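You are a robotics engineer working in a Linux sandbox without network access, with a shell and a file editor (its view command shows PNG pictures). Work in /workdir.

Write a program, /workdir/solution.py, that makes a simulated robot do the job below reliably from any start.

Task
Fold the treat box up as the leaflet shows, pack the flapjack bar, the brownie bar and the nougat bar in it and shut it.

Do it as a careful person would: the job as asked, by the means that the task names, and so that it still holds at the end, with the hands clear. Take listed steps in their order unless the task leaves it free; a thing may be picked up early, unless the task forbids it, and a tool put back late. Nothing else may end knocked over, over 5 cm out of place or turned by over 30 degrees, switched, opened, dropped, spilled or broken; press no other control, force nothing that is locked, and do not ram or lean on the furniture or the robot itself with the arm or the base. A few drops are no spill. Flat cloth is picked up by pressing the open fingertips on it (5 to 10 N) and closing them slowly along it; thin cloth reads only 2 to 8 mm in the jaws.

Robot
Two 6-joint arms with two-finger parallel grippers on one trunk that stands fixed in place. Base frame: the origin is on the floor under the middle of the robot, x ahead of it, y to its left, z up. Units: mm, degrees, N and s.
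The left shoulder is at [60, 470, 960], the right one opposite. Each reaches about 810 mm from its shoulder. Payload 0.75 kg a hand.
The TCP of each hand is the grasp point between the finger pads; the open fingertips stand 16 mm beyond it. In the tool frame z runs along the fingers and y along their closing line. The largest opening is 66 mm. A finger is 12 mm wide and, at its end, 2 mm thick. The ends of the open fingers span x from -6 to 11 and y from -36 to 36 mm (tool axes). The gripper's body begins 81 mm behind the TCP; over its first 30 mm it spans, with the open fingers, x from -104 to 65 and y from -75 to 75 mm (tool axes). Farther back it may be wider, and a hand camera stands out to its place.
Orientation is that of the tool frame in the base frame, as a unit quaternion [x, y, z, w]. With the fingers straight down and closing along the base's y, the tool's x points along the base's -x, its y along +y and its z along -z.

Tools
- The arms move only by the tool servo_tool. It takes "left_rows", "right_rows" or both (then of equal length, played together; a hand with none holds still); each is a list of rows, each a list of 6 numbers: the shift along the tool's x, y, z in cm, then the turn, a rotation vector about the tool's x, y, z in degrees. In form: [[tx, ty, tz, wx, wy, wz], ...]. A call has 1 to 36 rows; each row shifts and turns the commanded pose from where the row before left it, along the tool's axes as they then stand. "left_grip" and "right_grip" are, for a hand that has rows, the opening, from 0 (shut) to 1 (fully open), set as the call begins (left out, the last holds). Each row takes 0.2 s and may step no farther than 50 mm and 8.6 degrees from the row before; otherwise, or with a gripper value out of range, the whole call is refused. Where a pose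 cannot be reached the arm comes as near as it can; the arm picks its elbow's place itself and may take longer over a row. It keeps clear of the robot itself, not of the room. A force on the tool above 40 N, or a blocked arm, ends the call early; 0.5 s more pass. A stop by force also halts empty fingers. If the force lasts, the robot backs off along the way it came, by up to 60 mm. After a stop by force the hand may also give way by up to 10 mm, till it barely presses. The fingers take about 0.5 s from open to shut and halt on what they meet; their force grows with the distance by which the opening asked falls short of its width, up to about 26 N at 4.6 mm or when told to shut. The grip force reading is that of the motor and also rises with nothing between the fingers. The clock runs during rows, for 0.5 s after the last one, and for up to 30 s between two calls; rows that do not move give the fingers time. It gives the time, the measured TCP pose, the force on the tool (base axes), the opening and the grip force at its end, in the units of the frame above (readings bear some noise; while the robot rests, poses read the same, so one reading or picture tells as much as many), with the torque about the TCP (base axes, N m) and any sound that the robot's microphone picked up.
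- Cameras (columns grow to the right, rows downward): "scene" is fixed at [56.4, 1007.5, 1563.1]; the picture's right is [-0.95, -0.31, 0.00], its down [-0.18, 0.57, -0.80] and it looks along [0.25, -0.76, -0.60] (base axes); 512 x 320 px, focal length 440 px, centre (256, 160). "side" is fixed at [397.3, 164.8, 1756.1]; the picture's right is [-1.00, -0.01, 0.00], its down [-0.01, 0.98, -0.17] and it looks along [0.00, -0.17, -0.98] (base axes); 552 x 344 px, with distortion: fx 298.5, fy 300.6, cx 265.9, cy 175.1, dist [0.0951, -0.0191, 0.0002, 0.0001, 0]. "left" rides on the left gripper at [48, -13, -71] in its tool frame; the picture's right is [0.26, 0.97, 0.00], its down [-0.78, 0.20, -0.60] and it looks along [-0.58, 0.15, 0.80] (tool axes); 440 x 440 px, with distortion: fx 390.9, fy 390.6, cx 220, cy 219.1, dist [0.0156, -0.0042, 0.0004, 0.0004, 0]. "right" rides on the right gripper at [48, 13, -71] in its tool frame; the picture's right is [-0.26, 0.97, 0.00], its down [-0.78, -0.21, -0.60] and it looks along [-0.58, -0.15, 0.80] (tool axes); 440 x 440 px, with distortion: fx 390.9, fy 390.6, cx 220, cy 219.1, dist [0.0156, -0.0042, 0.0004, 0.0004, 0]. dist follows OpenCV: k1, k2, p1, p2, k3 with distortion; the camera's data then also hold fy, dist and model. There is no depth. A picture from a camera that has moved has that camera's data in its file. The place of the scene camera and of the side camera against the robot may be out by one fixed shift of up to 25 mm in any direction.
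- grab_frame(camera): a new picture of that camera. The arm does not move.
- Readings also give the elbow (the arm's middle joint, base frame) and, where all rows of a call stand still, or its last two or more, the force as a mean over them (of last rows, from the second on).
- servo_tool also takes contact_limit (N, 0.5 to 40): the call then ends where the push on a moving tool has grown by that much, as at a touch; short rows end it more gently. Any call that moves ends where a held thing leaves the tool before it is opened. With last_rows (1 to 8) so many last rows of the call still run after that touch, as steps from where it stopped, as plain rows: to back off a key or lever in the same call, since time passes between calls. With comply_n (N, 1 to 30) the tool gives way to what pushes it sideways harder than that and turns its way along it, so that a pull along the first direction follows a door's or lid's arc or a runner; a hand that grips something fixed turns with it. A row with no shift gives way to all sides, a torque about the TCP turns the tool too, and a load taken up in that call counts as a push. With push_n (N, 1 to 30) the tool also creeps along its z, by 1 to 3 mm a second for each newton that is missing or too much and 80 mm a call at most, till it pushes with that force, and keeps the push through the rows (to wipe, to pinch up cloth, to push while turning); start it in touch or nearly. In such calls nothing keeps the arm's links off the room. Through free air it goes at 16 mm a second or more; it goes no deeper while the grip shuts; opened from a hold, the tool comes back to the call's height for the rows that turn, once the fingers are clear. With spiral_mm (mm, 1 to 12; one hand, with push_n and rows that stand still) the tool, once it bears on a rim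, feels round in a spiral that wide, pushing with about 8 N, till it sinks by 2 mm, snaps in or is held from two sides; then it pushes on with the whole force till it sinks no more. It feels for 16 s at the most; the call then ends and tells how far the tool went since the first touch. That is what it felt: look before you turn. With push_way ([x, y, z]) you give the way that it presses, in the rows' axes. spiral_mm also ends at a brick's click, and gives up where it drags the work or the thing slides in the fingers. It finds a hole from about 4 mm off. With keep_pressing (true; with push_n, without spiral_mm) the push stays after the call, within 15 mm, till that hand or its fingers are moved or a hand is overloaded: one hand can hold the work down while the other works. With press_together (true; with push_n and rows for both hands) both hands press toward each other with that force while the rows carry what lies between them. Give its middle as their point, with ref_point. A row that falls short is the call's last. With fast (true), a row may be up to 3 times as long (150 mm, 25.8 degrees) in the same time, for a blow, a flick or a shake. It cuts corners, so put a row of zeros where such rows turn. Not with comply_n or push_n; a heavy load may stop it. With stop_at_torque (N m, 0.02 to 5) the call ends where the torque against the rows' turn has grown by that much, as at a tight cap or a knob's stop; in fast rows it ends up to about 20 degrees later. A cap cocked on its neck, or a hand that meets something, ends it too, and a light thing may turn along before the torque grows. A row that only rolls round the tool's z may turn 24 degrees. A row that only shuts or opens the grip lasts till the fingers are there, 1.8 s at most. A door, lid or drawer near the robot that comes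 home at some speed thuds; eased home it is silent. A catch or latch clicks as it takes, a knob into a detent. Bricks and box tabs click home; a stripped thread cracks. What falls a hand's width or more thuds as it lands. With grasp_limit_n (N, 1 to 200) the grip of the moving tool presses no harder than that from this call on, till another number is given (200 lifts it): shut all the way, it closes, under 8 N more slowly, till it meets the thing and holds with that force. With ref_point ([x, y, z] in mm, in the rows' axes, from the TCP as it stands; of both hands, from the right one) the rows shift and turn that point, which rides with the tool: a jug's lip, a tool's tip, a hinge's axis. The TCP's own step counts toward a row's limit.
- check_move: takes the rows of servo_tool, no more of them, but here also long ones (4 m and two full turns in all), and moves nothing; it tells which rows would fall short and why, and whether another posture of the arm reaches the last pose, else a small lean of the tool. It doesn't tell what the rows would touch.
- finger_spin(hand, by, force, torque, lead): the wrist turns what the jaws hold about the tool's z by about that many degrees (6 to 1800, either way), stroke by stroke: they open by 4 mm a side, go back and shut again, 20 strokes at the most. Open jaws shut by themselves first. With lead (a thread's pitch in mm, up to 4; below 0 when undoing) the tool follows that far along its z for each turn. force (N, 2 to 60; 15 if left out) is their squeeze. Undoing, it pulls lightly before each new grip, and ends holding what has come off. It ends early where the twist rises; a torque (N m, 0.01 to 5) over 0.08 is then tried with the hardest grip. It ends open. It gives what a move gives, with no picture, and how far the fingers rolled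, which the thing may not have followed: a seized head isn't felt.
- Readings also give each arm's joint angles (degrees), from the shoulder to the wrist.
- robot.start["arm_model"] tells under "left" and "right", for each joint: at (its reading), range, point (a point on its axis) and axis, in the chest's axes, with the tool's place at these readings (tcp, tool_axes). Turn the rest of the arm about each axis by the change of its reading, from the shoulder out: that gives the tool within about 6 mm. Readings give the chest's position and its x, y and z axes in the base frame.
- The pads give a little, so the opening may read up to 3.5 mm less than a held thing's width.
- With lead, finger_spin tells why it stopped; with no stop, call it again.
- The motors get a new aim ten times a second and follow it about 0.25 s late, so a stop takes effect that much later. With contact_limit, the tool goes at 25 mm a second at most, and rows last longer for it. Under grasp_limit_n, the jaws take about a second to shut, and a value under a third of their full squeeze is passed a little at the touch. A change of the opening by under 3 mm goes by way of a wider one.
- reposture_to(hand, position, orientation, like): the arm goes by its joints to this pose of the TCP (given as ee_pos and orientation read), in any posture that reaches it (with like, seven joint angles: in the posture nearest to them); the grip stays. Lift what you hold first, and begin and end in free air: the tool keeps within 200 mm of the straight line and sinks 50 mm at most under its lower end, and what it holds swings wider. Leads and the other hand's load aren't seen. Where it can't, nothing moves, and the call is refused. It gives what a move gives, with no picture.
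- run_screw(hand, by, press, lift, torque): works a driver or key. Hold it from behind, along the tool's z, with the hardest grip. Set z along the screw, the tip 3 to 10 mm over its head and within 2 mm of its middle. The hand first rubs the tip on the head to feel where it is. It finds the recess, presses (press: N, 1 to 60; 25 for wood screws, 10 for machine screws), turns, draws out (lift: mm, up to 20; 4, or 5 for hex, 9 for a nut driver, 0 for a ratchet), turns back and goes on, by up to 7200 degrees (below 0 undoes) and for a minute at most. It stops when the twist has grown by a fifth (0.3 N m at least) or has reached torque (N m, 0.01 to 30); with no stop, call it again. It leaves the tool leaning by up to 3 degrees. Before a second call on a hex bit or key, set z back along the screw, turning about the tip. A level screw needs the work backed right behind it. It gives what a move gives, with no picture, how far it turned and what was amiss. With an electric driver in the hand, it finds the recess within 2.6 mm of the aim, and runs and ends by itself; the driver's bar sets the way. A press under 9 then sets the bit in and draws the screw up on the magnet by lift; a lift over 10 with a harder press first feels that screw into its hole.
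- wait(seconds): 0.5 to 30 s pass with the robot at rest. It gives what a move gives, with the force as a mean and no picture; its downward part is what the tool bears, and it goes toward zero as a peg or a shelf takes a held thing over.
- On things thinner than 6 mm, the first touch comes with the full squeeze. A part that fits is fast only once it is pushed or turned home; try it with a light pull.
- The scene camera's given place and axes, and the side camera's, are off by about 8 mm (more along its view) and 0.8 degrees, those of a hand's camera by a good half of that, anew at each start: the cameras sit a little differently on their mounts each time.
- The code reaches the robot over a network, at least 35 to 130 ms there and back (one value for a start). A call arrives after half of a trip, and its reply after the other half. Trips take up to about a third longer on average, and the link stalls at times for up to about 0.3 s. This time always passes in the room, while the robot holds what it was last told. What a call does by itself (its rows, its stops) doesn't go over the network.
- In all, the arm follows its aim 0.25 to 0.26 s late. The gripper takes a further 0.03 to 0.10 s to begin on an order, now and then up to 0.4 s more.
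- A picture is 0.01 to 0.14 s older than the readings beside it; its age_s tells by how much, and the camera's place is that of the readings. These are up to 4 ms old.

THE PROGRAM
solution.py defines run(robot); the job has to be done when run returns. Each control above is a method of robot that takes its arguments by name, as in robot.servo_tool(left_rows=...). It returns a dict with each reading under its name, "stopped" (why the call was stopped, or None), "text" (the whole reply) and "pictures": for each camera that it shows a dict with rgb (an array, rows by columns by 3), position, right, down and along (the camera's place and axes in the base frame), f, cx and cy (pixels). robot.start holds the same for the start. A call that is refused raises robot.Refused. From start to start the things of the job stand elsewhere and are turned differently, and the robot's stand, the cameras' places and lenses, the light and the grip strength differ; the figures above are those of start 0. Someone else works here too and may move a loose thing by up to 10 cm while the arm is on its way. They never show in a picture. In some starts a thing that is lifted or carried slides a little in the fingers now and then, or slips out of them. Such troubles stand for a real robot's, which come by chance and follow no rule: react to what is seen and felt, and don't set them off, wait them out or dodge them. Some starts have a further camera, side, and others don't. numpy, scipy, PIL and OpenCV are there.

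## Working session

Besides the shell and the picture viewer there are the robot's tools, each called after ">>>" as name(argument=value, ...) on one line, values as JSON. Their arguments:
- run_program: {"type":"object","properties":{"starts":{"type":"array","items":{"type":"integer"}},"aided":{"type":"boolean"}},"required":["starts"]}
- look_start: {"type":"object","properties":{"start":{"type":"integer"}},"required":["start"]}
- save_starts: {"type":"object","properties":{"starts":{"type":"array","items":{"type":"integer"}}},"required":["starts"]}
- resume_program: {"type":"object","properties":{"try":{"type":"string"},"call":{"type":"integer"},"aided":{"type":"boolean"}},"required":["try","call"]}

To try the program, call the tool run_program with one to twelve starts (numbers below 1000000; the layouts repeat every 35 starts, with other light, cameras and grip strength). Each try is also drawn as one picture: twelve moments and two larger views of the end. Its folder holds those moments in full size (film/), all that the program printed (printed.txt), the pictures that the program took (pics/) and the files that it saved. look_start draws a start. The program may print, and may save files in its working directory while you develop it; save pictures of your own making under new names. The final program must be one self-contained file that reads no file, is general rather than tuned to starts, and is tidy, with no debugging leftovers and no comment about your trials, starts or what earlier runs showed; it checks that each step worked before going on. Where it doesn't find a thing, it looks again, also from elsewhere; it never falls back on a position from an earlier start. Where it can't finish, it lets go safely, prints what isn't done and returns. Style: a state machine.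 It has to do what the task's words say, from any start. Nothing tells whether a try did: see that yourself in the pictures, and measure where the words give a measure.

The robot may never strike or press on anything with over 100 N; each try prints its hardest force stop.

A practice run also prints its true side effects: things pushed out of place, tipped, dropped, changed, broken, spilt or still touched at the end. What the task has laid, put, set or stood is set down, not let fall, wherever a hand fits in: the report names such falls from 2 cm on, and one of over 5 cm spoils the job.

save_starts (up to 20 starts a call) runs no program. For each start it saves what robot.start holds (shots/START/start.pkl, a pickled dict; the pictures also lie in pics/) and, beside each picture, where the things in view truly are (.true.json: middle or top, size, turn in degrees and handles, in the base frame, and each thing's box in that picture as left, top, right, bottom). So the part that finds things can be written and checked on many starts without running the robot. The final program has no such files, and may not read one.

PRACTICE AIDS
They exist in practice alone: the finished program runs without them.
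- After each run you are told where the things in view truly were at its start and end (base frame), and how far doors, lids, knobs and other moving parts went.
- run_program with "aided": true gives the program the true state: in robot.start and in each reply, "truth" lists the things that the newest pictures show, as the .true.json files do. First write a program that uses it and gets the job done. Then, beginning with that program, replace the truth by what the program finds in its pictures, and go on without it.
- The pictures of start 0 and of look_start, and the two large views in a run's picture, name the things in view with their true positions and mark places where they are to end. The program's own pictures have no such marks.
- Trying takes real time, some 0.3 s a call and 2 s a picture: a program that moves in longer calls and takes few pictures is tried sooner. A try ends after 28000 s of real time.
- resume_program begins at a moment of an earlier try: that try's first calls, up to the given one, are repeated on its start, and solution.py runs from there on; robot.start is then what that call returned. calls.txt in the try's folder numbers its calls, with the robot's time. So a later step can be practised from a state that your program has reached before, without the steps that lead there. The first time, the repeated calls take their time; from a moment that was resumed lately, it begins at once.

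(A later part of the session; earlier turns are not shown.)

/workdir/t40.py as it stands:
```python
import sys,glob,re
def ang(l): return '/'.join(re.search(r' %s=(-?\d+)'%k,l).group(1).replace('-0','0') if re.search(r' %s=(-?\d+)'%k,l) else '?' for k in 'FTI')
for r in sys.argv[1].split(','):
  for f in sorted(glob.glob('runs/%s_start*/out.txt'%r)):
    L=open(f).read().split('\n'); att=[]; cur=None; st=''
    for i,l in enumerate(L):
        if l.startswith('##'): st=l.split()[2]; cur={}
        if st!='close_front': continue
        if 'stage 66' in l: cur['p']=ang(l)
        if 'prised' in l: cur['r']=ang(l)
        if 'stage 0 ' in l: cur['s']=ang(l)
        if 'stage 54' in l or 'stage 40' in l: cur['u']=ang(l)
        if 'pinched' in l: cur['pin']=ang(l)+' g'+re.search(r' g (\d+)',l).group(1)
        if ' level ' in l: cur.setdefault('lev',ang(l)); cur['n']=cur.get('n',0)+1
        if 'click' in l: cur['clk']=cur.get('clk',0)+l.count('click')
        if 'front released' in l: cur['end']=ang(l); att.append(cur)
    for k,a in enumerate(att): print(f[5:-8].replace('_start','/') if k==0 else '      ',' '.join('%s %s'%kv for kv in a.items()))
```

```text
truly, at the start (base frame, mm): treat box middle [399.0, 7.0, 741.0], turned 28.0 degrees; flapjack bar middle [331.0, -263.0, 750.0], turned -86.0 degrees; treat box inside top [399.0, 8.0, 743.0], turned 28.0 degrees; brownie bar middle [425.0, -260.0, 750.0], turned 133.0 degrees; nougat bar middle [626.0, -301.0, 749.0], turned -122.0 degrees; treat box back wall middle [347.0, 105.0, 741.0], turned to -0.0 degrees (shut 90.0, open 0.0); treat box left side middle [293.0, -50.0, 741.0], turned to 0.0 degrees (shut 90.0, open 0.0); treat box left back ear middle [241.0, 48.0, 741.0], turned to 0.0 degrees (shut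 90.0, open 0.0); treat box front wall middle [452.0, -91.0, 741.0], turned to -0.0 degrees (shut 90.0, open 0.0); treat box right side middle [506.0, 64.0, 741.0], turned to 0.0 degrees (shut 90.0, open 0.0); treat box right back ear middle [454.0, 161.0, 741.0], turned to 0.0 degrees (shut 90.0, open 0.0); treat box left front ear middle [346.0, -149.0, 741.0], turned to -0.0 degrees (shut 90.0, open 0.0); treat box wall top middle [464.0, -115.0, 741.0], turned to -0.0 degrees (shut 90.0, open 0.0); treat box lid middle [298.0, 198.0, 741.0], turned to -0.0 degrees (shut 90.0, open 0.0); treat box left lid wing middle [199.0, 149.0, 741.0], turned to 0.0 degrees (shut 90.0, open 0.0); treat box inner wall middle [477.0, -139.0, 741.0], turned to -0.0 degrees (shut 90.0, open 0.0)
truly, at the end (base frame, mm): treat box middle [396.0, 77.0, 741.0], turned -2.0 degrees; flapjack bar middle [331.0, -263.0, 750.0], turned -86.0 degrees; treat box inside top [396.0, 78.0, 743.0], turned -2.0 degrees; brownie bar middle [425.0, -260.0, 750.0], turned 133.0 degrees; nougat bar middle [626.0, -301.0, 749.0], turned -122.0 degrees; thumb screw middle [465.0, 465.0, 763.0], turned 90.0 degrees; thumb screw middle [525.0, 465.0, 763.0], turned 90.0 degrees; treat box lid flap middle [406.0, 394.0, 742.0], turned to 0.2 degrees (shut 90.0, open 0.0); treat box right lid wing middle [514.0, 292.0, 742.0], turned to 0.2 degrees (shut 90.0, open 0.0); treat box lid middle [403.0, 293.0, 741.0], turned to -0.0 degrees (shut 90.0, open 0.0); parts pad middle [465.0, 540.0, 750.0], turned -90.0 degrees; camera cover middle [493.0, 570.0, 755.0], turned -90.0 degrees; treat box right back ear middle [473.0, 159.0, 770.0], turned to 86.0 degrees (shut 90.0, open 0.0); face plate middle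 [390.0, 570.0, 761.0], turned -90.0 degrees; treat box left lid wing middle [293.0, 299.0, 742.0], turned to 0.2 degrees (shut 90.0, open 0.0); treat box back wall middle [400.0, 187.0, 741.0], turned to 0.0 degrees (shut 90.0, open 0.0)
truly, parts that move: treat box back wall turns from 90 (shut) to 0 (open) degrees: -0 at the start, -0.3 to 0.7 on the way, 0 at the end; treat box left side turns from 90 (shut) to 0 (open) degrees: 0 at the start, 0 to 139.6 on the way, 79.2 at the end; treat box left back ear turns from 90 (shut) to 0 (open) degrees: 0 at the start, -10.6 to 150.7 on the way, 87.1 at the end; treat box front wall turns from 90 (shut) to 0 (open) degrees: -0 at the start, -0.1 to 95.3 on the way, 13.1 at the end; treat box right side turns from 90 (shut) to 0 (open) degrees: 0 at the start, 0 to 145.5 on the way, 80.2 at the end; treat box right back ear turns from 90 (shut) to 0 (open) degrees: 0 at the start, -26.3 to 149.3 on the way, 86 at the end; treat box left front ear turns from 90 (shut) to 0 (open) degrees: -0 at the start, -10.6 to 144.3 on the way, 84.2 at the end; treat box wall top turns from 90 (shut) to 0 (open) degrees: -0 at the start, -8.3 to 97.9 on the way, 6.8 at the end
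Giving up on the front wall. Not done: close front, press front, fold lid edges, fold back, pack bars, shut box.

start 35: the program ran to its end; ended at 163 s after 83 calls; force stops 0; side effects: none; picture: runs/069_start35/film.png
truly, at the start (base frame, mm): treat box middle [395.0, 78.0, 742.0], turned -17.0 degrees; flapjack bar middle [302.0, -172.0, 750.0], turned -92.0 degrees; treat box inside top [395.0, 79.0, 743.0], turned -17.0 degrees; brownie bar middle [437.0, -185.0, 750.0], turned 74.0 degrees; nougat bar middle [547.0, -144.0, 749.0], turned -97.0 degrees; treat box left side middle [279.0, 112.0, 742.0], turned to -0.0 degrees (shut 90.0, open 0.0); treat box inner wall middle [347.0, -80.0, 742.0], turned to 0.0 degrees (shut 90.0, open 0.0); treat box left back ear middle [311.0, 218.0, 742.0], turned to -0.0 degrees (shut 90.0, open 0.0); treat box back wall middle [427.0, 184.0, 742.0], turned to -0.1 degrees (shut 90.0, open 0.0); treat box right front ear middle [478.0, -65.0, 742.0], turned to 0.0 degrees (shut 90.0, open 0.0); treat box wall top middle [355.0, -55.0, 742.0], turned to 0.0 degrees (shut 90.0, open 0.0); treat box left front ear middle [247.0, 5.0, 742.0], turned to 0.0 degrees (shut 90.0, open 0.0); treat box front wall middle [363.0, -28.0, 742.0], turned to 0.0 degrees (shut 90.0, open 0.0); treat box right side middle [510.0, 43.0, 742.0], turned to -0.0 degrees (shut 90.0, open 0.0); treat box left lid wing middle [352.0, 320.0, 741.0], turned to 0.0 degrees (shut 90.0, open 0.0); treat box lid middle [457.0, 285.0, 741.0], turned to 0.1 degrees (shut 90.0, open 0.0)
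truly, at the end (base frame, mm): treat box middle [395.0, 78.0, 742.0], turned -17.0 degrees; flapjack bar middle [302.0, -172.0, 750.0], turned -92.0 degrees; treat box inside top [395.0, 79.0, 743.0], turned -17.0 degrees; brownie bar middle [437.0, -185.0, 750.0], turned 74.0 degrees; nougat bar middle [547.0, -144.0, 749.0], turned -97.0 degrees; treat box lid flap middle [486.0, 382.0, 741.0], turned to -0.0 degrees (shut 90.0, open 0.0); treat box lid middle [457.0, 285.0, 741.0], turned to 0.1 degrees (shut 90.0, open 0.0); thumb screw middle [465.0, 565.0, 763.0], turned 90.0 degrees; thumb screw middle [525.0, 565.0, 763.0], turned 90.0 degrees; treat box right lid wing middle [564.0, 256.0, 741.0], turned to 0.0 degrees (shut 90.0, open 0.0); treat box left lid wing middle [352.0, 320.0, 741.0], turned to 0.0 degrees (shut 90.0, open 0.0); treat box back wall middle [427.0, 184.0, 742.0], turned to -0.1 degrees (shut 90.0, open 0.0); box leaflet middle [705.0, 149.0, 873.0], turned -92.0 degrees; treat box right back ear middle [542.0, 149.0, 742.0], turned to -0.0 degrees (shut 90.0, open 0.0); treat box left back ear middle [311.0, 218.0, 742.0], turned to -0.0 degrees (shut 90.0, open 0.0); treat box inner wall middle [347.0, -80.0, 742.0], turned to 0.0 degrees (shut 90.0, open 0.0)
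truly, parts that move: treat box left side turns from 90 (shut) to 0 (open) degrees: -0 at the start, -0 to -0 on the way, -0 at the end; treat box inner wall turns from 90 (shut) to 0 (open) degrees: 0 at the start, 0 to 0 on the way, 0 at the end; treat box left back ear turns from 90 (shut) to 0 (open) degrees: -0 at the start, -0 to -0 on the way, -0 at the end; treat box back wall turns from 90 (shut) to 0 (open) degrees: -0.1 at the start, -0.1 to -0.1 on the way, -0.1 at the end; treat box right front ear turns from 90 (shut) to 0 (open) degrees: 0 at the start, 0 to 0 on the way, 0 at the end; treat box wall top turns from 90 (shut) to 0 (open) degrees: 0 at the start, 0 to 0 on the way, 0 at the end; treat box left front ear turns from 90 (shut) to 0 (open) degrees: 0 at the start, 0 to 0 on the way, 0 at the end; treat box front wall turns from 90 (shut) to 0 (open) degrees: 0 at the start, 0 to 0 on the way, 0 at the end

start 49: the program ran to its end; ended at 1687 s after 724 calls; force stops 0; side effects: none; picture: runs/069_start49/film.png
truly, at the start (base frame, mm): treat box middle [433.0, 76.0, 741.0], turned 14.0 degrees; flapjack bar middle [312.0, -230.0, 750.0], turned -88.0 degrees; treat box inside top [433.0, 77.0, 743.0], turned 14.0 degrees; brownie bar middle [421.0, -257.0, 750.0], turned 89.0 degrees; nougat bar middle [629.0, -224.0, 749.0], turned -50.0 degrees; treat box left back ear middle [289.0, 153.0, 741.0], turned to 0.0 degrees (shut 90.0, open 0.0); treat box left side middle [316.0, 46.0, 741.0], turned to 0.0 degrees (shut 90.0, open 0.0); treat box back wall middle [406.0, 183.0, 741.0], turned to -0.0 degrees (shut 90.0, open 0.0); treat box left lid wing middle [272.0, 261.0, 741.0], turned to 0.0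 degrees (shut 90.0, open 0.0); treat box lid middle [380.0, 285.0, 741.0], turned to 0.0 degrees (shut 90.0, open 0.0); treat box left front ear middle [344.0, -63.0, 741.0], turned to -0.0 degrees (shut 90.0, open 0.0); treat box front wall middle [461.0, -32.0, 741.0], turned to -0.0 degrees (shut 90.0, open 0.0); treat box right back ear middle [523.0, 212.0, 741.0], turned to 0.0 degrees (shut 90.0, open 0.0); treat box right side middle [550.0, 105.0, 741.0], turned to 0.0 degrees (shut 90.0, open 0.0); treat box wall top middle [467.0, -58.0, 741.0], turned to -0.0 degrees (shut 90.0, open 0.0); treat box inner wall middle [474.0, -84.0, 741.0], turned to 0.0 degrees (shut 90.0, open 0.0)
truly, at the end (base frame, mm): treat box middle [401.0, 67.0, 741.0], turned -1.0 degrees; flapjack bar middle [312.0, -230.0, 750.0], turned -88.0 degrees; treat box inside top [401.0, 69.0, 743.0], turned -1.0 degrees; brownie bar middle [421.0, -257.0, 750.0], turned 89.0 degrees; nougat bar middle [629.0, -224.0, 749.0], turned -50.0 degrees; thumb screw middle [465.0, 465.0, 763.0], turned 90.0 degrees; thumb screw middle [525.0, 465.0, 763.0], turned 90.0 degrees; treat box lid flap middle [406.0, 384.0, 742.0], turned to 0.2 degrees (shut 90.0, open 0.0); treat box right lid wing middle [515.0, 285.0, 742.0], turned to 0.3 degrees (shut 90.0, open 0.0); treat box lid middle [404.0, 283.0, 741.0], turned to -0.0 degrees (shut 90.0, open 0.0); parts pad middle [465.0, 540.0, 750.0], turned -90.0 degrees; camera cover middle [493.0, 570.0, 755.0], turned -90.0 degrees; face plate middle [390.0, 570.0, 761.0], turned -90.0 degrees; treat box right back ear middle [476.0, 150.0, 770.0], turned to 87.9 degrees (shut 90.0, open 0.0); treat box left lid wing middle [294.0, 288.0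, 742.0], turned to 0.2 degrees (shut 90.0, open 0.0); treat box back wall middle [402.0, 178.0, 741.0], turned to -0.0 degrees (shut 90.0, open 0.0)
truly, parts that move: treat box left back ear turns from 90 (shut) to 0 (open) degrees: 0 at the start, -22.6 to 149.7 on the way, 86.8 at the end; treat box left side turns from 90 (shut) to 0 (open) degrees: 0 at the start, 0 to 144.3 on the way, 81.2 at the end; treat box back wall turns from 90 (shut) to 0 (open) degrees: -0 at the start, -0.1 to 3.6 on the way, -0 at the end; treat box left lid wing turns from 90 (shut) to 0 (open) degrees: 0 at the start, 0 to 0.3 on the way, 0.2 at the end; treat box lid turns from 90 (shut) to 0 (open) degrees: 0 at the start, -0.4 to 0.4 on the way, -0 at the end; treat box left front ear turns from 90 (shut) to 0 (open) degrees: -0 at the start, -22.7 to 147.5 on the way, 86.2 at the end; treat box front wall turns from 90 (shut) to 0 (open) degrees: -0 at the start, -0.1 to 14 on the way, 2.5 at the end; treat box right back ear turns from 90 (shut) to 0 (open) degrees: 0 at the start, -16.4 to 151.6 on the way, 87.9 at the end
Giving up on the front wall. Not done: close front, press front, fold lid edges, fold back, pack bars, shut box.

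start 43: the program ran to its end; ended at 155 s after 81 calls; force stops 0; side effects: none; picture: runs/069_start43/film.png
truly, at the start (base frame, mm): treat box middle [439.0, 98.0, 741.0], turned 17.0 degrees; flapjack bar middle [375.0, -203.0, 750.0], turned -179.0 degrees; treat box inside top [438.0, 100.0, 743.0], turned 17.0 degrees; brownie bar middle [504.0, -168.0, 750.0], turned -103.0 degrees; nougat bar middle [622.0, -170.0, 749.0], turned 91.0 degrees; treat box left side middle [323.0, 63.0, 741.0], turned to 0.0 degrees (shut 90.0, open 0.0); treat box left back ear middle [292.0, 169.0, 741.0], turned to 0.0 degrees (shut 90.0, open 0.0); treat box left front ear middle [356.0, -44.0, 741.0], turned to -0.0 degrees (shut 90.0, open 0.0); treat box back wall middle [407.0, 204.0, 741.0], turned to -0.0 degrees (shut 90.0, open 0.0); treat box front wall middle [471.0, -8.0, 741.0], turned to -0.0 degrees (shut 90.0, open 0.0); treat box wall top middle [479.0, -34.0, 741.0], turned to -0.0 degrees (shut 90.0, open 0.0); treat box inner wall middle [487.0, -60.0, 741.0], turned to -0.0 degrees (shut 90.0, open 0.0); treat box left lid wing middle [269.0, 276.0, 741.0], turned to 0.0 degrees (shut 90.0, open 0.0); treat box right side middle [554.0, 133.0, 741.0], turned to 0.0 degrees (shut 90.0, open 0.0); treat box lid middle [376.0, 305.0, 741.0], turned to -0.0 degrees (shut 90.0, open 0.0); treat box right back ear middle [522.0, 239.0, 741.0], turned to 0.0 degrees (shut 90.0, open 0.0)
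truly, at the end (base frame, mm): treat box middle [439.0, 98.0, 741.0], turned 17.0 degrees; flapjack bar middle [375.0, -203.0, 750.0], turned -179.0 degrees; treat box inside top [438.0, 100.0, 743.0], turned 17.0 degrees; brownie bar middle [504.0, -168.0, 750.0], turned -103.0 degrees; nougat bar middle [622.0, -170.0, 749.0], turned 91.0 degrees; treat box right lid wing middle [481.0, 341.0, 741.0], turned to 0.0 degrees (shut 90.0, open 0.0); thumb screw middle [515.0, 515.0, 763.0], turned 90.0 degrees; thumb screw middle [575.0, 515.0, 763.0], turned 90.0 degrees; treat box lid middle [376.0, 305.0, 741.0], turned to -0.0 degrees (shut 90.0, open 0.0); treat box right back ear middle [522.0, 239.0, 741.0], turned to 0.0 degrees (shut 90.0, open 0.0); treat box lid flap middle [347.0, 402.0, 741.0], turned to 0.0 degrees (shut 90.0, open 0.0); treat box back wall middle [407.0, 204.0, 741.0], turned to -0.0 degrees (shut 90.0, open 0.0); parts pad middle [515.0, 590.0, 750.0], turned -90.0 degrees; face plate middle [440.0, 620.0, 761.0], turned -90.0 degrees; camera cover middle [543.0, 620.0, 755.0], turned -90.0 degrees; treat box left lid wing middle [269.0, 276.0, 741.0], turned to 0.0 degrees (shut 90.0, open 0.0)
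truly, parts that move: treat box left side turns from 90 (shut) to 0 (open) degrees: 0 at the start, 0 to 0 on the way, 0 at the end; treat box left back ear turns from 90 (shut) to 0 (open) degrees: 0 at the start, 0 to 0 on the way, 0 at the end; treat box left front ear turns from 90 (shut) to 0 (open) degrees: -0 at the start, -0 to -0 on the way, -0 at the end; treat box back wall turns from 90 (shut) to 0 (open) degrees: -0 at the start, -0 to -0 on the way, -0 at the end; treat box front wall turns from 90 (shut) to 0 (open) degrees: -0 at the start, -0 to -0 on the way, -0 at the end; treat box wall top turns from 90 (shut) to 0 (open) degrees: -0 at the start, -0 to -0 on the way, -0 at the end; treat box inner wall turns from 90 (shut) to 0 (open) degrees: -0 at the start, -0 to -0 on the way, -0 at the end; treat box left lid wing turns from 90 (shut) to 0 (open) degrees: 0 at the start, 0 to 0 on the way, 0 at the end

start 64: the program ran to its end; ended at 155 s after 82 calls; force stops 0; side effects: none; picture: runs/069_start64/film.png
truly, at the start (base frame, mm): treat box middle [368.0, 110.0, 741.0], turned -3.0 degrees; flapjack bar middle [310.0, -96.0, 752.0], turned 1.0 degrees; treat box inside top [368.0, 112.0, 743.0], turned -3.0 degrees; brownie bar middle [591.0, -126.0, 750.0], turned -79.0 degrees; nougat bar middle [463.0, -149.0, 749.0], turned 54.0 degrees; treat box left side middle [248.0, 117.0, 741.0], turned to 0.0 degrees (shut 90.0, open 0.0); treat box inner wall middle [359.0, -55.0, 741.0], turned to -0.0 degrees (shut 90.0, open 0.0); treat box back wall middle [374.0, 221.0, 741.0], turned to 0.0 degrees (shut 90.0, open 0.0); treat box front wall middle [362.0, 0.0, 742.0], turned to -0.0 degrees (shut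 90.0, open 0.0); treat box left back ear middle [254.0, 227.0, 741.0], turned to 0.0 degrees (shut 90.0, open 0.0); treat box wall top middle [361.0, -28.0, 741.0], turned to -0.0 degrees (shut 90.0, open 0.0); treat box left front ear middle [242.0, 5.0, 742.0], turned to -0.0 degrees (shut 90.0, open 0.0); treat box right side middle [489.0, 104.0, 741.0], turned to -0.0 degrees (shut 90.0, open 0.0); treat box right back ear middle [494.0, 214.0, 741.0], turned to 0.0 degrees (shut 90.0, open 0.0); treat box right front ear middle [482.0, -9.0, 742.0], turned to -0.0 degrees (shut 90.0, open 0.0); treat box lid middle [380.0, 326.0, 741.0], turned to 0.0 degrees (shut 90.0, open 0.0)
truly, at the end (base frame, mm): treat box middle [368.0, 110.0, 741.0], turned -3.0 degrees; flapjack bar middle [310.0, -96.0, 752.0], turned 1.0 degrees; treat box inside top [368.0, 112.0, 743.0], turned -3.0 degrees; brownie bar middle [591.0, -126.0, 750.0], turned -79.0 degrees; nougat bar middle [463.0, -149.0, 749.0], turned 54.0 degrees; treat box right lid wing middle [490.0, 323.0, 741.0], turned to 0.0 degrees (shut 90.0, open 0.0); treat box lid flap middle [385.0, 427.0, 741.0], turned to 0.0 degrees (shut 90.0, open 0.0); treat box lid middle [380.0, 326.0, 741.0], turned to 0.0 degrees (shut 90.0, open 0.0); thumb screw middle [475.0, 565.0, 763.0], turned 90.0 degrees; thumb screw middle [415.0, 565.0, 763.0], turned 90.0 degrees; treat box right back ear middle [494.0, 214.0, 741.0], turned to 0.0 degrees (shut 90.0, open 0.0); box leaflet middle [712.0, 196.0, 873.0], turned -85.0 degrees; treat box back wall middle [374.0, 221.0, 741.0], turned to 0.0 degrees (shut 90.0, open 0.0); treat box left lid wing middle [270.0, 335.0, 741.0], turned to 0.0 degrees (shut 90.0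, open 0.0); treat box inner wall middle [359.0, -55.0, 741.0], turned to -0.0 degrees (shut 90.0, open 0.0); treat box wall top middle [361.0, -28.0, 741.0], turned to -0.0 degrees (shut 90.0, open 0.0)
truly, parts that move: treat box left side turns from 90 (shut) to 0 (open) degrees: 0 at the start, 0 to 0 on the way, 0 at the end; treat box inner wall turns from 90 (shut) to 0 (open) degrees: -0 at the start, -0 to -0 on the way, -0 at the end; treat box back wall turns from 90 (shut) to 0 (open) degrees: 0 at the start, 0 to 0 on the way, 0 at the end; treat box front wall turns from 90 (shut) to 0 (open) degrees: -0 at the start, -0 to -0 on the way, -0 at the end; treat box left back ear turns from 90 (shut) to 0 (open) degrees: 0 at the start, 0 to 0 on the way, 0 at the end; treat box wall top turns from 90 (shut) to 0 (open) degrees: -0 at the start, -0 to -0 on the way, -0 at the end; treat box left front ear turns from 90 (shut) to 0 (open) degrees: -0 at the start, -0 to -0 on the way, -0 at the end; treat box right side turns from 90 (shut) to 0 (open) degrees: -0 at the start, -0 to -0 on the way, -0 at the end

start 36: the program ran to its end; ended at 1598 s after 756 calls; force stops 1, the hardest at 40 N; side effects: none; picture: runs/069_start36/film.png
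truly, at the start (base frame, mm): treat box middle [438.0, 97.0, 742.0], turned -9.0 degrees; flapjack bar middle [343.0, -253.0, 750.0], turned 97.0 degrees; treat box inside top [438.0, 98.0, 743.0], turned -9.0 degrees; brownie bar middle [490.0, -240.0, 750.0], turned -64.0 degrees; nougat bar middle [610.0, -207.0, 749.0], turned 119.0 degrees; treat box left side middle [319.0, 115.0, 742.0], turned to -0.0 degrees (shut 90.0, open 0.0); treat box left front ear middle [302.0, 4.0, 742.0], turned to 0.1 degrees (shut 90.0, open 0.0); treat box left back ear middle [336.0, 224.0, 742.0], turned to 0.0 degrees (shut 90.0, open 0.0); treat box front wall middle [421.0, -13.0, 742.0], turned to 0.1 degrees (shut 90.0, open 0.0); treat box wall top middle [417.0, -40.0, 742.0], turned to -0.0 degrees (shut 90.0, open 0.0); treat box back wall middle [455.0, 206.0, 742.0], turned to 0.5 degrees (shut 90.0, open 0.0); treat box inner wall middle [413.0, -66.0, 742.0], turned to -0.0 degrees (shut 90.0, open 0.0); treat box right side middle [557.0, 78.0, 742.0], turned to 0.0 degrees (shut 90.0, open 0.0); treat box left lid wing middle [362.0, 331.0, 744.0], turned to -0.0 degrees (shut 90.0, open 0.0); treat box right front ear middle [540.0, -33.0, 742.0], turned to 0.2 degrees (shut 90.0, open 0.0); treat box lid middle [471.0, 310.0, 744.0], turned to 0.9 degrees (shut 90.0, open 0.0)
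truly, at the end (base frame, mm): treat box middle [407.0, 15.0, 741.0], turned -1.0 degrees; flapjack bar middle [343.0, -253.0, 750.0], turned 97.0 degrees; treat box inside top [407.0, 17.0, 743.0], turned -1.0 degrees; brownie bar middle [490.0, -240.0, 750.0], turned -64.0 degrees; nougat bar middle [610.0, -207.0, 749.0], turned 119.0 degrees; treat box lid flap middle [410.0, 251.0, 908.0], turned to 50.6 degrees (shut 90.0, open 0.0); treat box left lid wing middle [319.0, 186.0, 846.0], turned to 95.0 degrees (shut 90.0, open 0.0); treat box right lid wing middle [499.0, 183.0, 846.0], turned to 96.8 degrees (shut 90.0, open 0.0); treat box wall top middle [405.0, -69.0, 790.0], turned to 85.6 degrees (shut 90.0, open 0.0); treat box lid middle [409.0, 195.0, 831.0], turned to 4.0 degrees (shut 90.0, open 0.0); thumb screw middle [465.0, 465.0, 763.0], turned 90.0 degrees; thumb screw middle [525.0, 465.0, 763.0], turned 90.0 degrees; treat box left side middle [310.0, 16.0, 766.0], turned to 89.0 degrees (shut 90.0, open 0.0); treat box inner wall middle [406.0, -65.0, 766.0], turned to 93.5 degrees (shut 90.0, open 0.0); treat box left back ear middle [338.0, 98.0, 766.0], turned to 91.2 degrees (shut 90.0, open 0.0); treat box front wall middle [405.0, -72.0, 766.0], turned to 89.4 degrees (shut 90.0, open 0.0)
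truly, parts that move: treat box left side turns from 90 (shut) to 0 (open) degrees: -0 at the start, -0 to 139.6 on the way, 89 at the end; treat box left front ear turns from 90 (shut) to 0 (open) degrees: 0.1 at the start, -10.6 to 147 on the way, 89.6 at the end; treat box left back ear turns from 90 (shut) to 0 (open) degrees: 0 at the start, -10.6 to 157.4 on the way, 91.2 at the end; treat box front wall turns from 90 (shut) to 0 (open) degrees: 0.1 at the start, -0.1 to 90.8 on the way, 89.4 at the end; treat box wall top turns from 90 (shut) to 0 (open) degrees: -0 at the start, -7.8 to 97.2 on the way, 85.6 at the end; treat box back wall turns from 90 (shut) to 0 (open) degrees: 0.5 at the start, -0.5 to 90.6 on the way, 41 at the end; treat box inner wall turns from 90 (shut) to 0 (open) degrees: -0 at the start, -0 to 112.1 on the way, 93.5 at the end; treat box right side turns from 90 (shut) to 0 (open) degrees: 0 at the start, 0 to 145.9 on the way, 89 at the end
```

```bash
cd /workdir && grep -A14 CRASH runs/069_start45/out.txt | head -40; grep -A14 CRASH runs/069_start63/out.txt | head -30; wc -l src/*.py
```

```text
CRASH Traceback (most recent call last):
  File "/workdir/src/dev2.py", line 61, in drive
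    try: j.run()
         ~~~~~^^
  File "/workdir/src/job.py", line 35, in run
    self.state = getattr(self, self.state)()
                 ~~~~~~~~~~~~~~~~~~~~~~~~~^^
  File "/workdir/src/job.py", line 194, in clear_table
    self.set_aside(in_the_way)
    ~~~~~~~~~~~~~~^^^^^^^^^^^^
  File "/workdir/src/job.py", line 136, in set_aside
    ends = grips_at(self.rig, bar, place)
  File "/workdir/src/bars.py", line 78, in grips_at
    T = bar.grip(place, floor, flip, lean, tilt, skew * (FULL_GAP + 4 - bar.width))
  File "/workdir/src/bars.py", line 63, in grip
CRASH Traceback (most recent call last):
  File "/workdir/src/dev2.py", line 61, in drive
    try: j.run()
         ~~~~~^^
  File "/workdir/src/job.py", line 35, in run
    self.state = getattr(self, self.state)()
                 ~~~~~~~~~~~~~~~~~~~~~~~~~^^
  File "/workdir/src/job.py", line 284, in pack_bars
    ends = grips_at(self.rig, bar, slot, CARD, [(-bar.slot / 10, 0)])
  File "/workdir/src/bars.py", line 78, in grips_at
    T = bar.grip(place, floor, flip, lean, tilt, skew * (FULL_GAP + 4 - bar.width))
  File "/workdir/src/bars.py", line 63, in grip
    spot = apply(on_table(place, floor), [0, 0, 6 - abs(tilt) * bar.width / 220]) + 6 * R[:, 2] * [1, 1, 0]
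                                                                ^^^
NameError: name 'bar' is not defined. Did you mean: 'Bar'?
   177 src/bars.py
   101 src/boxmodel.py
    34 src/dev0.py
    64 src/dev1.py
   105 src/dev2.py
   102 src/ears.py
   186 src/edges.py
   163 src/eyes.py
   147 src/fold.py
   125 src/front.py
   304 src/job.py
   121 src/kin.py
    97 src/lid.py
   172 src/motion.py
   155 src/picture.py
   187 src/rig.py
    86 src/worktop.py
  2326 total
```

```bash
cd /workdir && cat src/bars.py
```

```text
from lid import *

# ---------------------------------------------------------------- the bars

GENTLE = 4.0                # N of grip that leave no dent
HOVER = frame([45, 0, -90])  # from a grip to where the hand's camera sees the bar between the fingers
CLOSE = frame([0, 0, -38])
SQUARE = [(0, 0), (8, 0), (-8, 0)]      # slants of a grip: its tilt, and its share of the skew that the open jaws allow
SLANTED = list(product((0, 8, -8, 11, -11, 15, -15), (0, 0.5, -0.5, 1, -1)))
MOST_RISE = 9.5             # mm by which one fingertip may be higher than the other on a bar


class Bar:
    """A bar in its wrapper, with x along it. Its slot is its place in the box, its floor what it lies on."""

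    def __init__(self, name, colour, size, slot):
        self.name, self.colour, self.slot, self.place, self.floor = name, colour, slot, None, 0.0
        self.length, self.width, self.height = size
        self.corners = np.array(list(product((-0.5, 0.5), (-0.5, 0.5), (0, 1)))) * size
        self.top = grid_points(np.linspace(-0.5, 0.5, 7), (-0.5, 0, 0.5)) * size + [0, 0, self.height]
        face = grid_points(np.linspace(-0.48, 0.48, 8), np.linspace(-0.46, 0.46, 4)) * size
        around = grid_points(np.linspace(-0.5, 0.5, 10), np.linspace(-0.5, 0.5, 6)) * np.add(size, 22)
        around = around[(abs(around[:, 0]) > self.length / 2) | (abs(around[:, 1]) > self.width / 2)]
        self.shape = np.r_[face, face + [0, 0, self.height]], np.r_[around, around + [0, 0, self.height]]

    @property
    def points(self):
        return apply(on_table(self.place, self.floor), self.top)

    def fills(self, gap):
        return -13 < gap - self.width < 5

    def find_in(self, pictures, near=(480, -20, 0), spans=(260, 440, 90)):
        """Look for the wrapper's colour. Tells whether it was found."""
        place, match = search(pictures, self.colour, self.shape, near, spans, (20, 20, 22.5))
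        self.report = match
        if match > 0.45:
            self.place = place
        return match > 0.45

    def fit_to(self, picture, box):
        """Find the exact place, at which the bar covers most of its colour in a near picture. Tells whether it fits."""
        vote, known, frames = picture.vote(self.colour), self.place, panel_frames(box.pose, box.angles)
        vote[(vote < 0) & picture.area_of(np.concatenate([apply(frames[name], PANELS[name].outline) for name in FRONT]))] = -0.1

        def covered(place):
            return vote[picture.area_of(apply(on_table(place, self.floor), self.corners))]

        def merit(place):
            return covered(place).sum() - 2 * np.linalg.norm((place - known)[:2])

        self.find_in([picture], known, (120, 120, 90))
        place = max((climb(merit, guess) for guess in (known, self.place)), key=merit)
        votes = covered(place)
        fits = votes.sum() > max(0.75 * np.abs(votes).sum(), 700 * picture.scale_at(self.points.mean(0)) ** 2)
        self.report = (float(votes.sum() / (1 + np.abs(votes).sum())), int(votes.sum() // 100))
        self.place = place if fits else known
        return fits

    def grip(self, place, floor, flip, lean, tilt, skew):
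        """The tool pose that holds the bar at a place, leaning along it and tilted across it."""
        R = rot_z(place[2] + skew) @ rot_x(tilt) @ leaning(flip, lean, 0)
        spot = apply(on_table(place, floor), [0, 0, 6 - abs(tilt) * bar.width / 220]) + 6 * R[:, 2] * [1, 1, 0]
        return tip_pose(spot, R, 0, self.width)


def the_bars():
    return [Bar('flapjack bar', 'orange', (115, 42, 20), -57), Bar('nougat bar', 'blue', (105, 36, 19), 60),
            Bar('brownie bar', 'purple', (90, 48, 21), 3)]


def grips_at(rig, bar, place, floor=0.0, slants=SQUARE):
    """The grips (cost, lean, pose) that the right hand can take of a bar at a place."""
    arm, card, grips = rig.right, rig.box.raised_points(), []
    for flip, lean, (tilt, skew) in product((0, 180), (0, 15, -15, 28, -28, 40, -40, 50, -50), slants):
        if bar.width * np.sin(np.radians(abs(tilt))) > MOST_RISE:
            continue
        T = bar.grip(place, floor, flip, lean, tilt, skew * (FULL_GAP + 4 - bar.width))
        cost = rig.strain(arm, [T, lifted(T, 50), T @ HOVER], as_balls(card)) + (lean / 70) ** 2 + (tilt * bar.width / 450) ** 2 + 1.6 * abs(skew)
        if cost < np.inf:
            cramped = max(2 - finger_room(T, bar.width + 8, np.r_[card, rig.things(bar)]), 0)
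            grips.append((cost + (cramped / 4) ** 2, lean, T))
    return grips


def carrying_way(rig, bar, A, B, turn, pull):
    """Poses that take a bar from one grip to another, low and level, on a way that bends toward the shoulder."""
    a, b = A[:3, 3], B[:3, 3]
    bend = pull * unit((rig.right.shoulder - (a + b) / 2) * [1, 1, 0])
    shares = np.linspace(0, 1, int(max(np.linalg.norm(b - a) / 22 + pull / 15, abs(turn) / 6)) + 3)
    way = [frame(a + s * (b - a) + 4 * s * (1 - s) * bend, rot_z(s * turn) @ blend(A, frame(R=rot_z(-turn)) @ B, s)[:3, :3])
           for s in shares]
    others, held = np.r_[rig.box.raised_points(), rig.things(bar)], apply(inverse(A), bar.points)
    tops = [others[cdist(others[:, :2], apply(T, held)[:, :2]).min(1) < 22, 2].max(initial=TABLE + 12) for T in way]
    return [lifted(T, top - TABLE + 11) for T, top in zip(way, maximum_filter1d(tops, 3))] if max(tops) < TABLE + 75 else None


def plan_carry(rig, bar, ends, slants):
    """The easiest run of poses from a grip of the bar where it lies to one of some grips, or None."""
    arm, best, least = rig.right, None, np.inf
    pairs = [(first + last + gap_between(arm.goal, A)[1] / 600, A, B)
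             for first, lean, A in grips_at(rig, bar, bar.place, bar.floor, slants) for last, same, B in ends if lean == same]
    for cost, A, B in sorted(pairs, key=lambda pair: pair[0])[:12]:
        turn = wrap(np.degrees(np.arctan2(B[1, 1], B[0, 1]) - np.arctan2(A[1, 1], A[0, 1])))
        for by, pull in product((turn, turn - 360 * np.sign(turn)), (0, 70, 140)):
            effort = cost + abs(by) / 500 + pull / 500
            way = effort < least and carrying_way(rig, bar, A, B, by, pull)
            effort += rig.strain(arm, way, as_balls(rig.box.raised_points())) / 2 if way else np.inf
            if effort < least:
                best, least = [A, *way, B], effort
    return best


def draw_nearer(rig, bar):
    """Lay the fingertips lightly on a bar that is too far off to be gripped, and draw it toward the shoulder."""
    arm, ways = rig.right, []
    others = cKDTree(np.r_[rig.things(bar), apply(rig.box.pose, PANEL_POINTS['base'])][:, :2])
    for swing, lean, way, far in product((0, 20, -20), (35, 45, 52), (0, 25, -25, 50, -50), (80, 55, 30)):
        T = tip_pose(bar.points.mean(0), leaning(bearing(arm, bar.place) + swing, lean, 0), 0, 20)
        pull = rot_z(bearing(arm, bar.place) + way) @ (-far, 0, 0)
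        if min(others.query((bar.points + share * pull)[:, :2])[0].min() for share in (0.5, 1)) > 14:
            ways.append((abs(swing) / 100 - far * np.cos(np.radians(way)) / 50, [T @ frame([0, 0, -30]), T, frame(pull) @ T]))
    above, on, drawn = rig.easiest(arm, ways, as_balls(rig.box.raised_points()))
    rig.travel(arm, above, 20)
    rig.settle(arm)
    rig.move(arm, on, step=5)
    rig.move(arm, force=(0, 0, -GENTLE))
    rig.note(('bar', bar, 'touched'), arm)
    rig.move(arm, drawn, step=8, force=arm.force)
    rig.note(('bar', bar, 'drawn'), arm)
    let_go(rig, arm)


def hover_over(rig, eyes, bar, ends, slants):
    """Come down over a bar, looking again till it lies where it was last seen. Gives the poses that carry it, or None."""
    arm, steady = rig.right, False
    for offset in [HOVER] + 5 * [CLOSE]:
        poses, last_seen = plan_carry(rig, bar, ends, slants), bar.place
        if poses is None:
            raise Trouble('the right hand finds no way to carry the ' + bar.name)
        if offset is HOVER or gap_between(arm.goal, poses[0])[1] > 25:
            rig.travel(arm, poses[0] @ HOVER, FULL_GAP)
        elif steady:
            return poses
        rig.move(arm, poses[0] @ offset)
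        if not bar.fit_to(eyes.from_hand(arm), rig.box):
            rig.note(('bar', bar, 'unseen'))
            break
        rig.note(('bar', bar, 'aim'))
        steady = offset is CLOSE and np.hypot(*(bar.place - last_seen)[:2]) < 8
    return None


def carry_bar(rig, eyes, bar, poses):
    """Pick a bar up and lay it down. Tells whether it stayed in the jaws and was then seen in its new place."""
    arm, (grip, *way, end) = rig.right, poses
    skewed = abs(grip[:3, 1] @ on_table(bar.place)[:3, 0]) > 0.1
    rig.move(arm, grip @ frame([0, 0, -30]), gap=FULL_GAP if skewed else bar.width + 14)
    rig.settle(arm)
    held = rig.move(arm, grip, step=8) and rig.move(arm, gap=0, grasp_limit_n=GENTLE, still=7)
    rig.note(('bar', bar, 'gripped'), arm)
    for poses, step in ((way[:1], 10), (way[1:], 30)):
        held = held and bar.fills(arm.gap) and rig.move(arm, *poses, step=step)
        arm.trim = np.zeros(3)
        rig.note(('bar', bar, 'carried'), arm)
    if bar.fills(arm.gap):
        if held:
            rig.settle(arm)
        rig.move(arm, lifted(end, 1.5) if held else lifted(arm.goal, grip[2, 3] - arm.goal[2, 3]), step=8)
    laid = arm.goal @ inverse(grip) @ on_table(bar.place)
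    bar.place = np.r_[laid[:2, 3], np.degrees(np.arctan2(laid[1, 0], laid[0, 0]))]
    bar.floor = CARD * (inset(apply(rig.box.pose, PANELS['base'].outline), bar.place) > 0)
    rig.note(('bar', bar, 'down'), arm)
    rig.move(arm, gap=bar.width + 7, grasp_limit_n=200, still=2)
    rig.move(arm, arm.goal @ frame([0, 0, -20]), arm.goal @ frame([0, 0, -65]), step=10)
    rig.move(arm, arm.goal @ frame([0, 0, 65]) @ HOVER, gap=FULL_GAP)
    return bar.fit_to(eyes.from_hand(arm), rig.box) and held
```

```bash
cd /workdir && python3 t40.py 069; diff tmp/src_068/front.py src/front.py
```

```text
069/22 p 3/49/15 r 0/27/0 s 32/70/9 u 91/82/12 pin 90/98/52 g25 end 51/52/60
       p 24/20/27 r 19/6/15 s 55/29/34 u 52/24/32 pin 74/25/36 g24 lev 85/2/31 n 1 end 56/21/26
       p 25/20/26 r 18/6/16 s 55/29/34 u 92/0/29 pin 74/18/32 g18 lev 90/-4/14 n 1 end 56/20/26
       p 26/19/26 r 18/6/17 s 59/28/33 u 74/42/70 pin 79/15/32 g19 lev 91/-6/17 n 1 end 51/24/30
       p 25/18/25 r 19/5/14 s 54/25/31 u 52/22/31 pin 76/21/33 g21 lev 87/1/26 n 5 end 62/18/27
       p 26/18/27 r 18/5/17 s 61/25/31 u 58/21/31 pin 79/21/34 g24 lev 88/-3/34 n 2 end 59/16/26
069/36 p 3/46/15 r 0/25/0 s 34/70/9 u 91/91/16 pin 89/97/61 g21 end 50/53/28
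       s 56/25/26 u 91/56/46 pin 89/90/70 g21 lev 90/78/88 n 2 clk 2 end 90/80/100
069/44 p 3/46/15 r 0/25/1 s 14/89/10 u 3/158/8 pin 7/158/8 g0 end 8/91/1
       s 15/98/4 u 3/158/8 pin 7/112/0 g0 lev 7/87/0 n 1 end 7/87/0
       s 15/98/4 u 3/158/8 pin 6/146/4 g0 lev 6/87/1 n 1 end 6/87/1
       s 15/98/4 u 3/158/8 pin 6/158/7 g6 lev 7/88/0 n 1 end 7/88/0
       s 17/94/4 u 3/158/9 pin 8/158/9 g2 lev 6/157/7 n 1 end 8/92/1
       s 16/96/3 u 4/158/10 pin 6/152/4 g0 lev 6/88/1 n 1 end 6/88/1
069/49 p 6/42/15 r 0/22/1 s 14/92/10 u 2/158/9 pin 4/158/8 g12 end 5/89/0
       s 12/102/4 u 2/158/10 pin 4/158/9 g12 lev 5/89/1 n 1 end 5/89/1
       s 13/99/5 u 2/158/9 pin 4/158/8 g13 lev 5/89/1 n 1 end 5/89/1
       s 13/98/5 u 2/158/9 pin 4/158/8 g13 lev 5/88/0 n 1 end 5/88/0
       s 13/100/4 u 2/158/10 pin 4/158/8 g15 lev 5/88/1 n 1 end 5/88/1
       s 11/100/4 u 2/158/10 pin 4/158/8 g14 lev 5/89/0 n 1 end 5/89/0
069/54 p 7/44/15 r 0/23/4 s 15/87/13 u 2/157/10 pin 4/157/9 g16 end 5/88/3
       s 13/96/7 u 2/157/12 pin 4/157/11 g13 lev 6/88/3 n 1 end 6/88/3
       s 13/95/7 u 3/157/12 pin 4/157/11 g12 lev 5/88/3 n 1 end 5/88/3
       s 13/95/7 u 2/157/12 pin 4/157/12 g12 lev 6/88/3 n 1 end 6/88/3
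       s 12/98/7 u 2/157/13 pin 6/157/12 g2 lev 6/89/3 n 1 end 6/89/3
       s 12/99/6 u 3/157/12 pin 4/157/11 g15 lev 5/89/3 n 1 end 5/89/3
069/63 p 4/47/15 r 0/25/0 s 35/70/9 u 91/87/13 pin 90/98/50 g27 end 50/53/22
       s 53/27/22 u 90/63/41 pin 89/92/69 g20 lev 89/75/95 n 2 clk 2 end 90/79/100
12c12,13
< RAISE_AGAIN = [(-28, -40, 40, 66, 0, 0), (0, -40, 40, 66, 3, 0), (29, -40, 40, 63, 8, 0), (29, -40, 40, 50, 8, 4)]
---
> FLATTEN = [(-66, 22), (-80, 14), (-90, 1)]
> BEHIND_FRONT = [(x, y) for y in (35, 50, 62) for x in (0, -30, 30)] + [(0, 115)]
31,32c32,36
< def roll_front(rig, box):
<     """Sweep the front wall up and its inner wall over the ears, then pinch the two till the tabs click."""
---
> def roll_front(rig, box, flat):
>     """Sweep the front wall up and its inner wall over the ears, then pinch the two till the tabs click.
> 
>     An edge that lies flat is first prised up. The box may slide a little under the holding hand; the working hand follows it.
>     """
34,36c38
<     prise = PRISE if box.height_of('inner wall', -187) < 16 and box.angles['front wall'] < 30 else []
<     stages = RAISE_AGAIN if sum(box.angles[name] for name in FRONT) > 115 else prise + SCOOP + RAISE
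<     ways = []
---
>     stages, ways = flat * PRISE + SCOOP + RAISE, []
41c43
<     poses, hold = choose_pair(rig, box, arm, ways, [(x, y) for y in (35, 50, 62) for x in (0, -30, 30)], NOTHING)
---
>     poses, hold = choose_pair(rig, box, arm, ways, BEHIND_FRONT, NOTHING)
43c45,46
<     rig.travel(arm, lifted(poses[0], 15), stages[0][2])
---
>     held_at = apply(rig.left.pose, TIP)
>     rig.travel(arm, lifted(poses[0], 15) @ frame([0, 0, -20]), stages[0][2])
45c48
<         if prise and i == len(prise):
---
>         if flat and i == len(PRISE):
48a52
>             rig.expect(arm)
50,52c54,61
<         rig.work(arm, T, step=5, gap=gap, force=hinge[:3, :3] @ (inward, 0, -down))
<         rig.note('stage %d' % gap, arm)
<     rig.work(arm, *poses[len(stages):-1], turn=7, gap=0, grasp_limit_n=10, force=hinge[:3, :3] @ (2, 0, -4), still=2)
---
>         slid = frame(np.clip(apply(rig.left.pose, TIP) - held_at, -10, 10) * [1, 1, 0])
>         rig.work(arm, slid @ T, step=5, gap=gap, force=hinge[:3, :3] @ (inward, 0, -down))
>         if i == len(stages) - 2:
>             short = hinge[:3, 0] @ (apply(arm.goal, TIP) - apply(arm.pose, TIP))
>             rig.work(arm, arm.goal, force=arm.force + hinge[:3, 0] * np.clip(short, -3, 5))
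>         rig.note('stage %d slid %s' % (gap, slid[:2, 3]), arm)
>     *pinch, upright, _ = [slid @ T for T in poses[len(stages):]]
>     rig.work(arm, *pinch, upright, turn=7, gap=0, grasp_limit_n=10, force=hinge[:3, :3] @ (2, 0, -4), still=2)
55c64
<         seat_tabs(rig, hinge, poses[-2])
---
>         seat_tabs(rig, slid @ hinge, upright)
67c76
<     for _ in range(6):
---
>     for _ in range(8):
71c80
<         if arm.gap > 11:
---
>         if arm.gap > 11.5:
74c83
<             rig.work(arm, inward, turn=1.5, force=(0, 0, -12), still=2)
---
>             rig.work(arm, inward, turn=1.5, force=(0, 0, -14), still=2)
80a90,105
> def flatten_front(rig, box):
>     """Sweep a front wall that has sprung open back onto the table, so that it can be rolled afresh."""
>     arm, hinge = rig.right, box.hinge('front wall')
>     edge = apply(inverse(hinge) @ panel_frames(box.pose, box.angles)['inner wall'], [0, -190, 0])[0]
>     path = [(np.clip(edge + 45, -30, 65), 22)] + FLATTEN
>     poses = easiest_run(rig, arm, hinge, [(inward, height, -16, 0) for inward, height in path])
>     above = lifted(poses[0], 60)
>     hold_down(rig, rig.left, choose_pair(rig, box, arm, [(0, 3 * [above] + poses)], BEHIND_FRONT, NOTHING)[1])
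>     rig.travel(arm, above, 0)
>     if rig.move(arm, *poses, step=6) and rig.move(arm, force=(0, 0, -12)):
>         rig.wait(2 * SET_TIME)
>     rig.note('flattened', arm)
>     for hand in (arm, rig.left):
>         let_go(rig, hand)
> 
> 
97c122,123
<     rig.move(arm, force=(0, 0, -22), still=2)
---
>     rig.move(arm, force=(0, 0, -22))
>     rig.move(arm, force=arm.firm, still=2)
```

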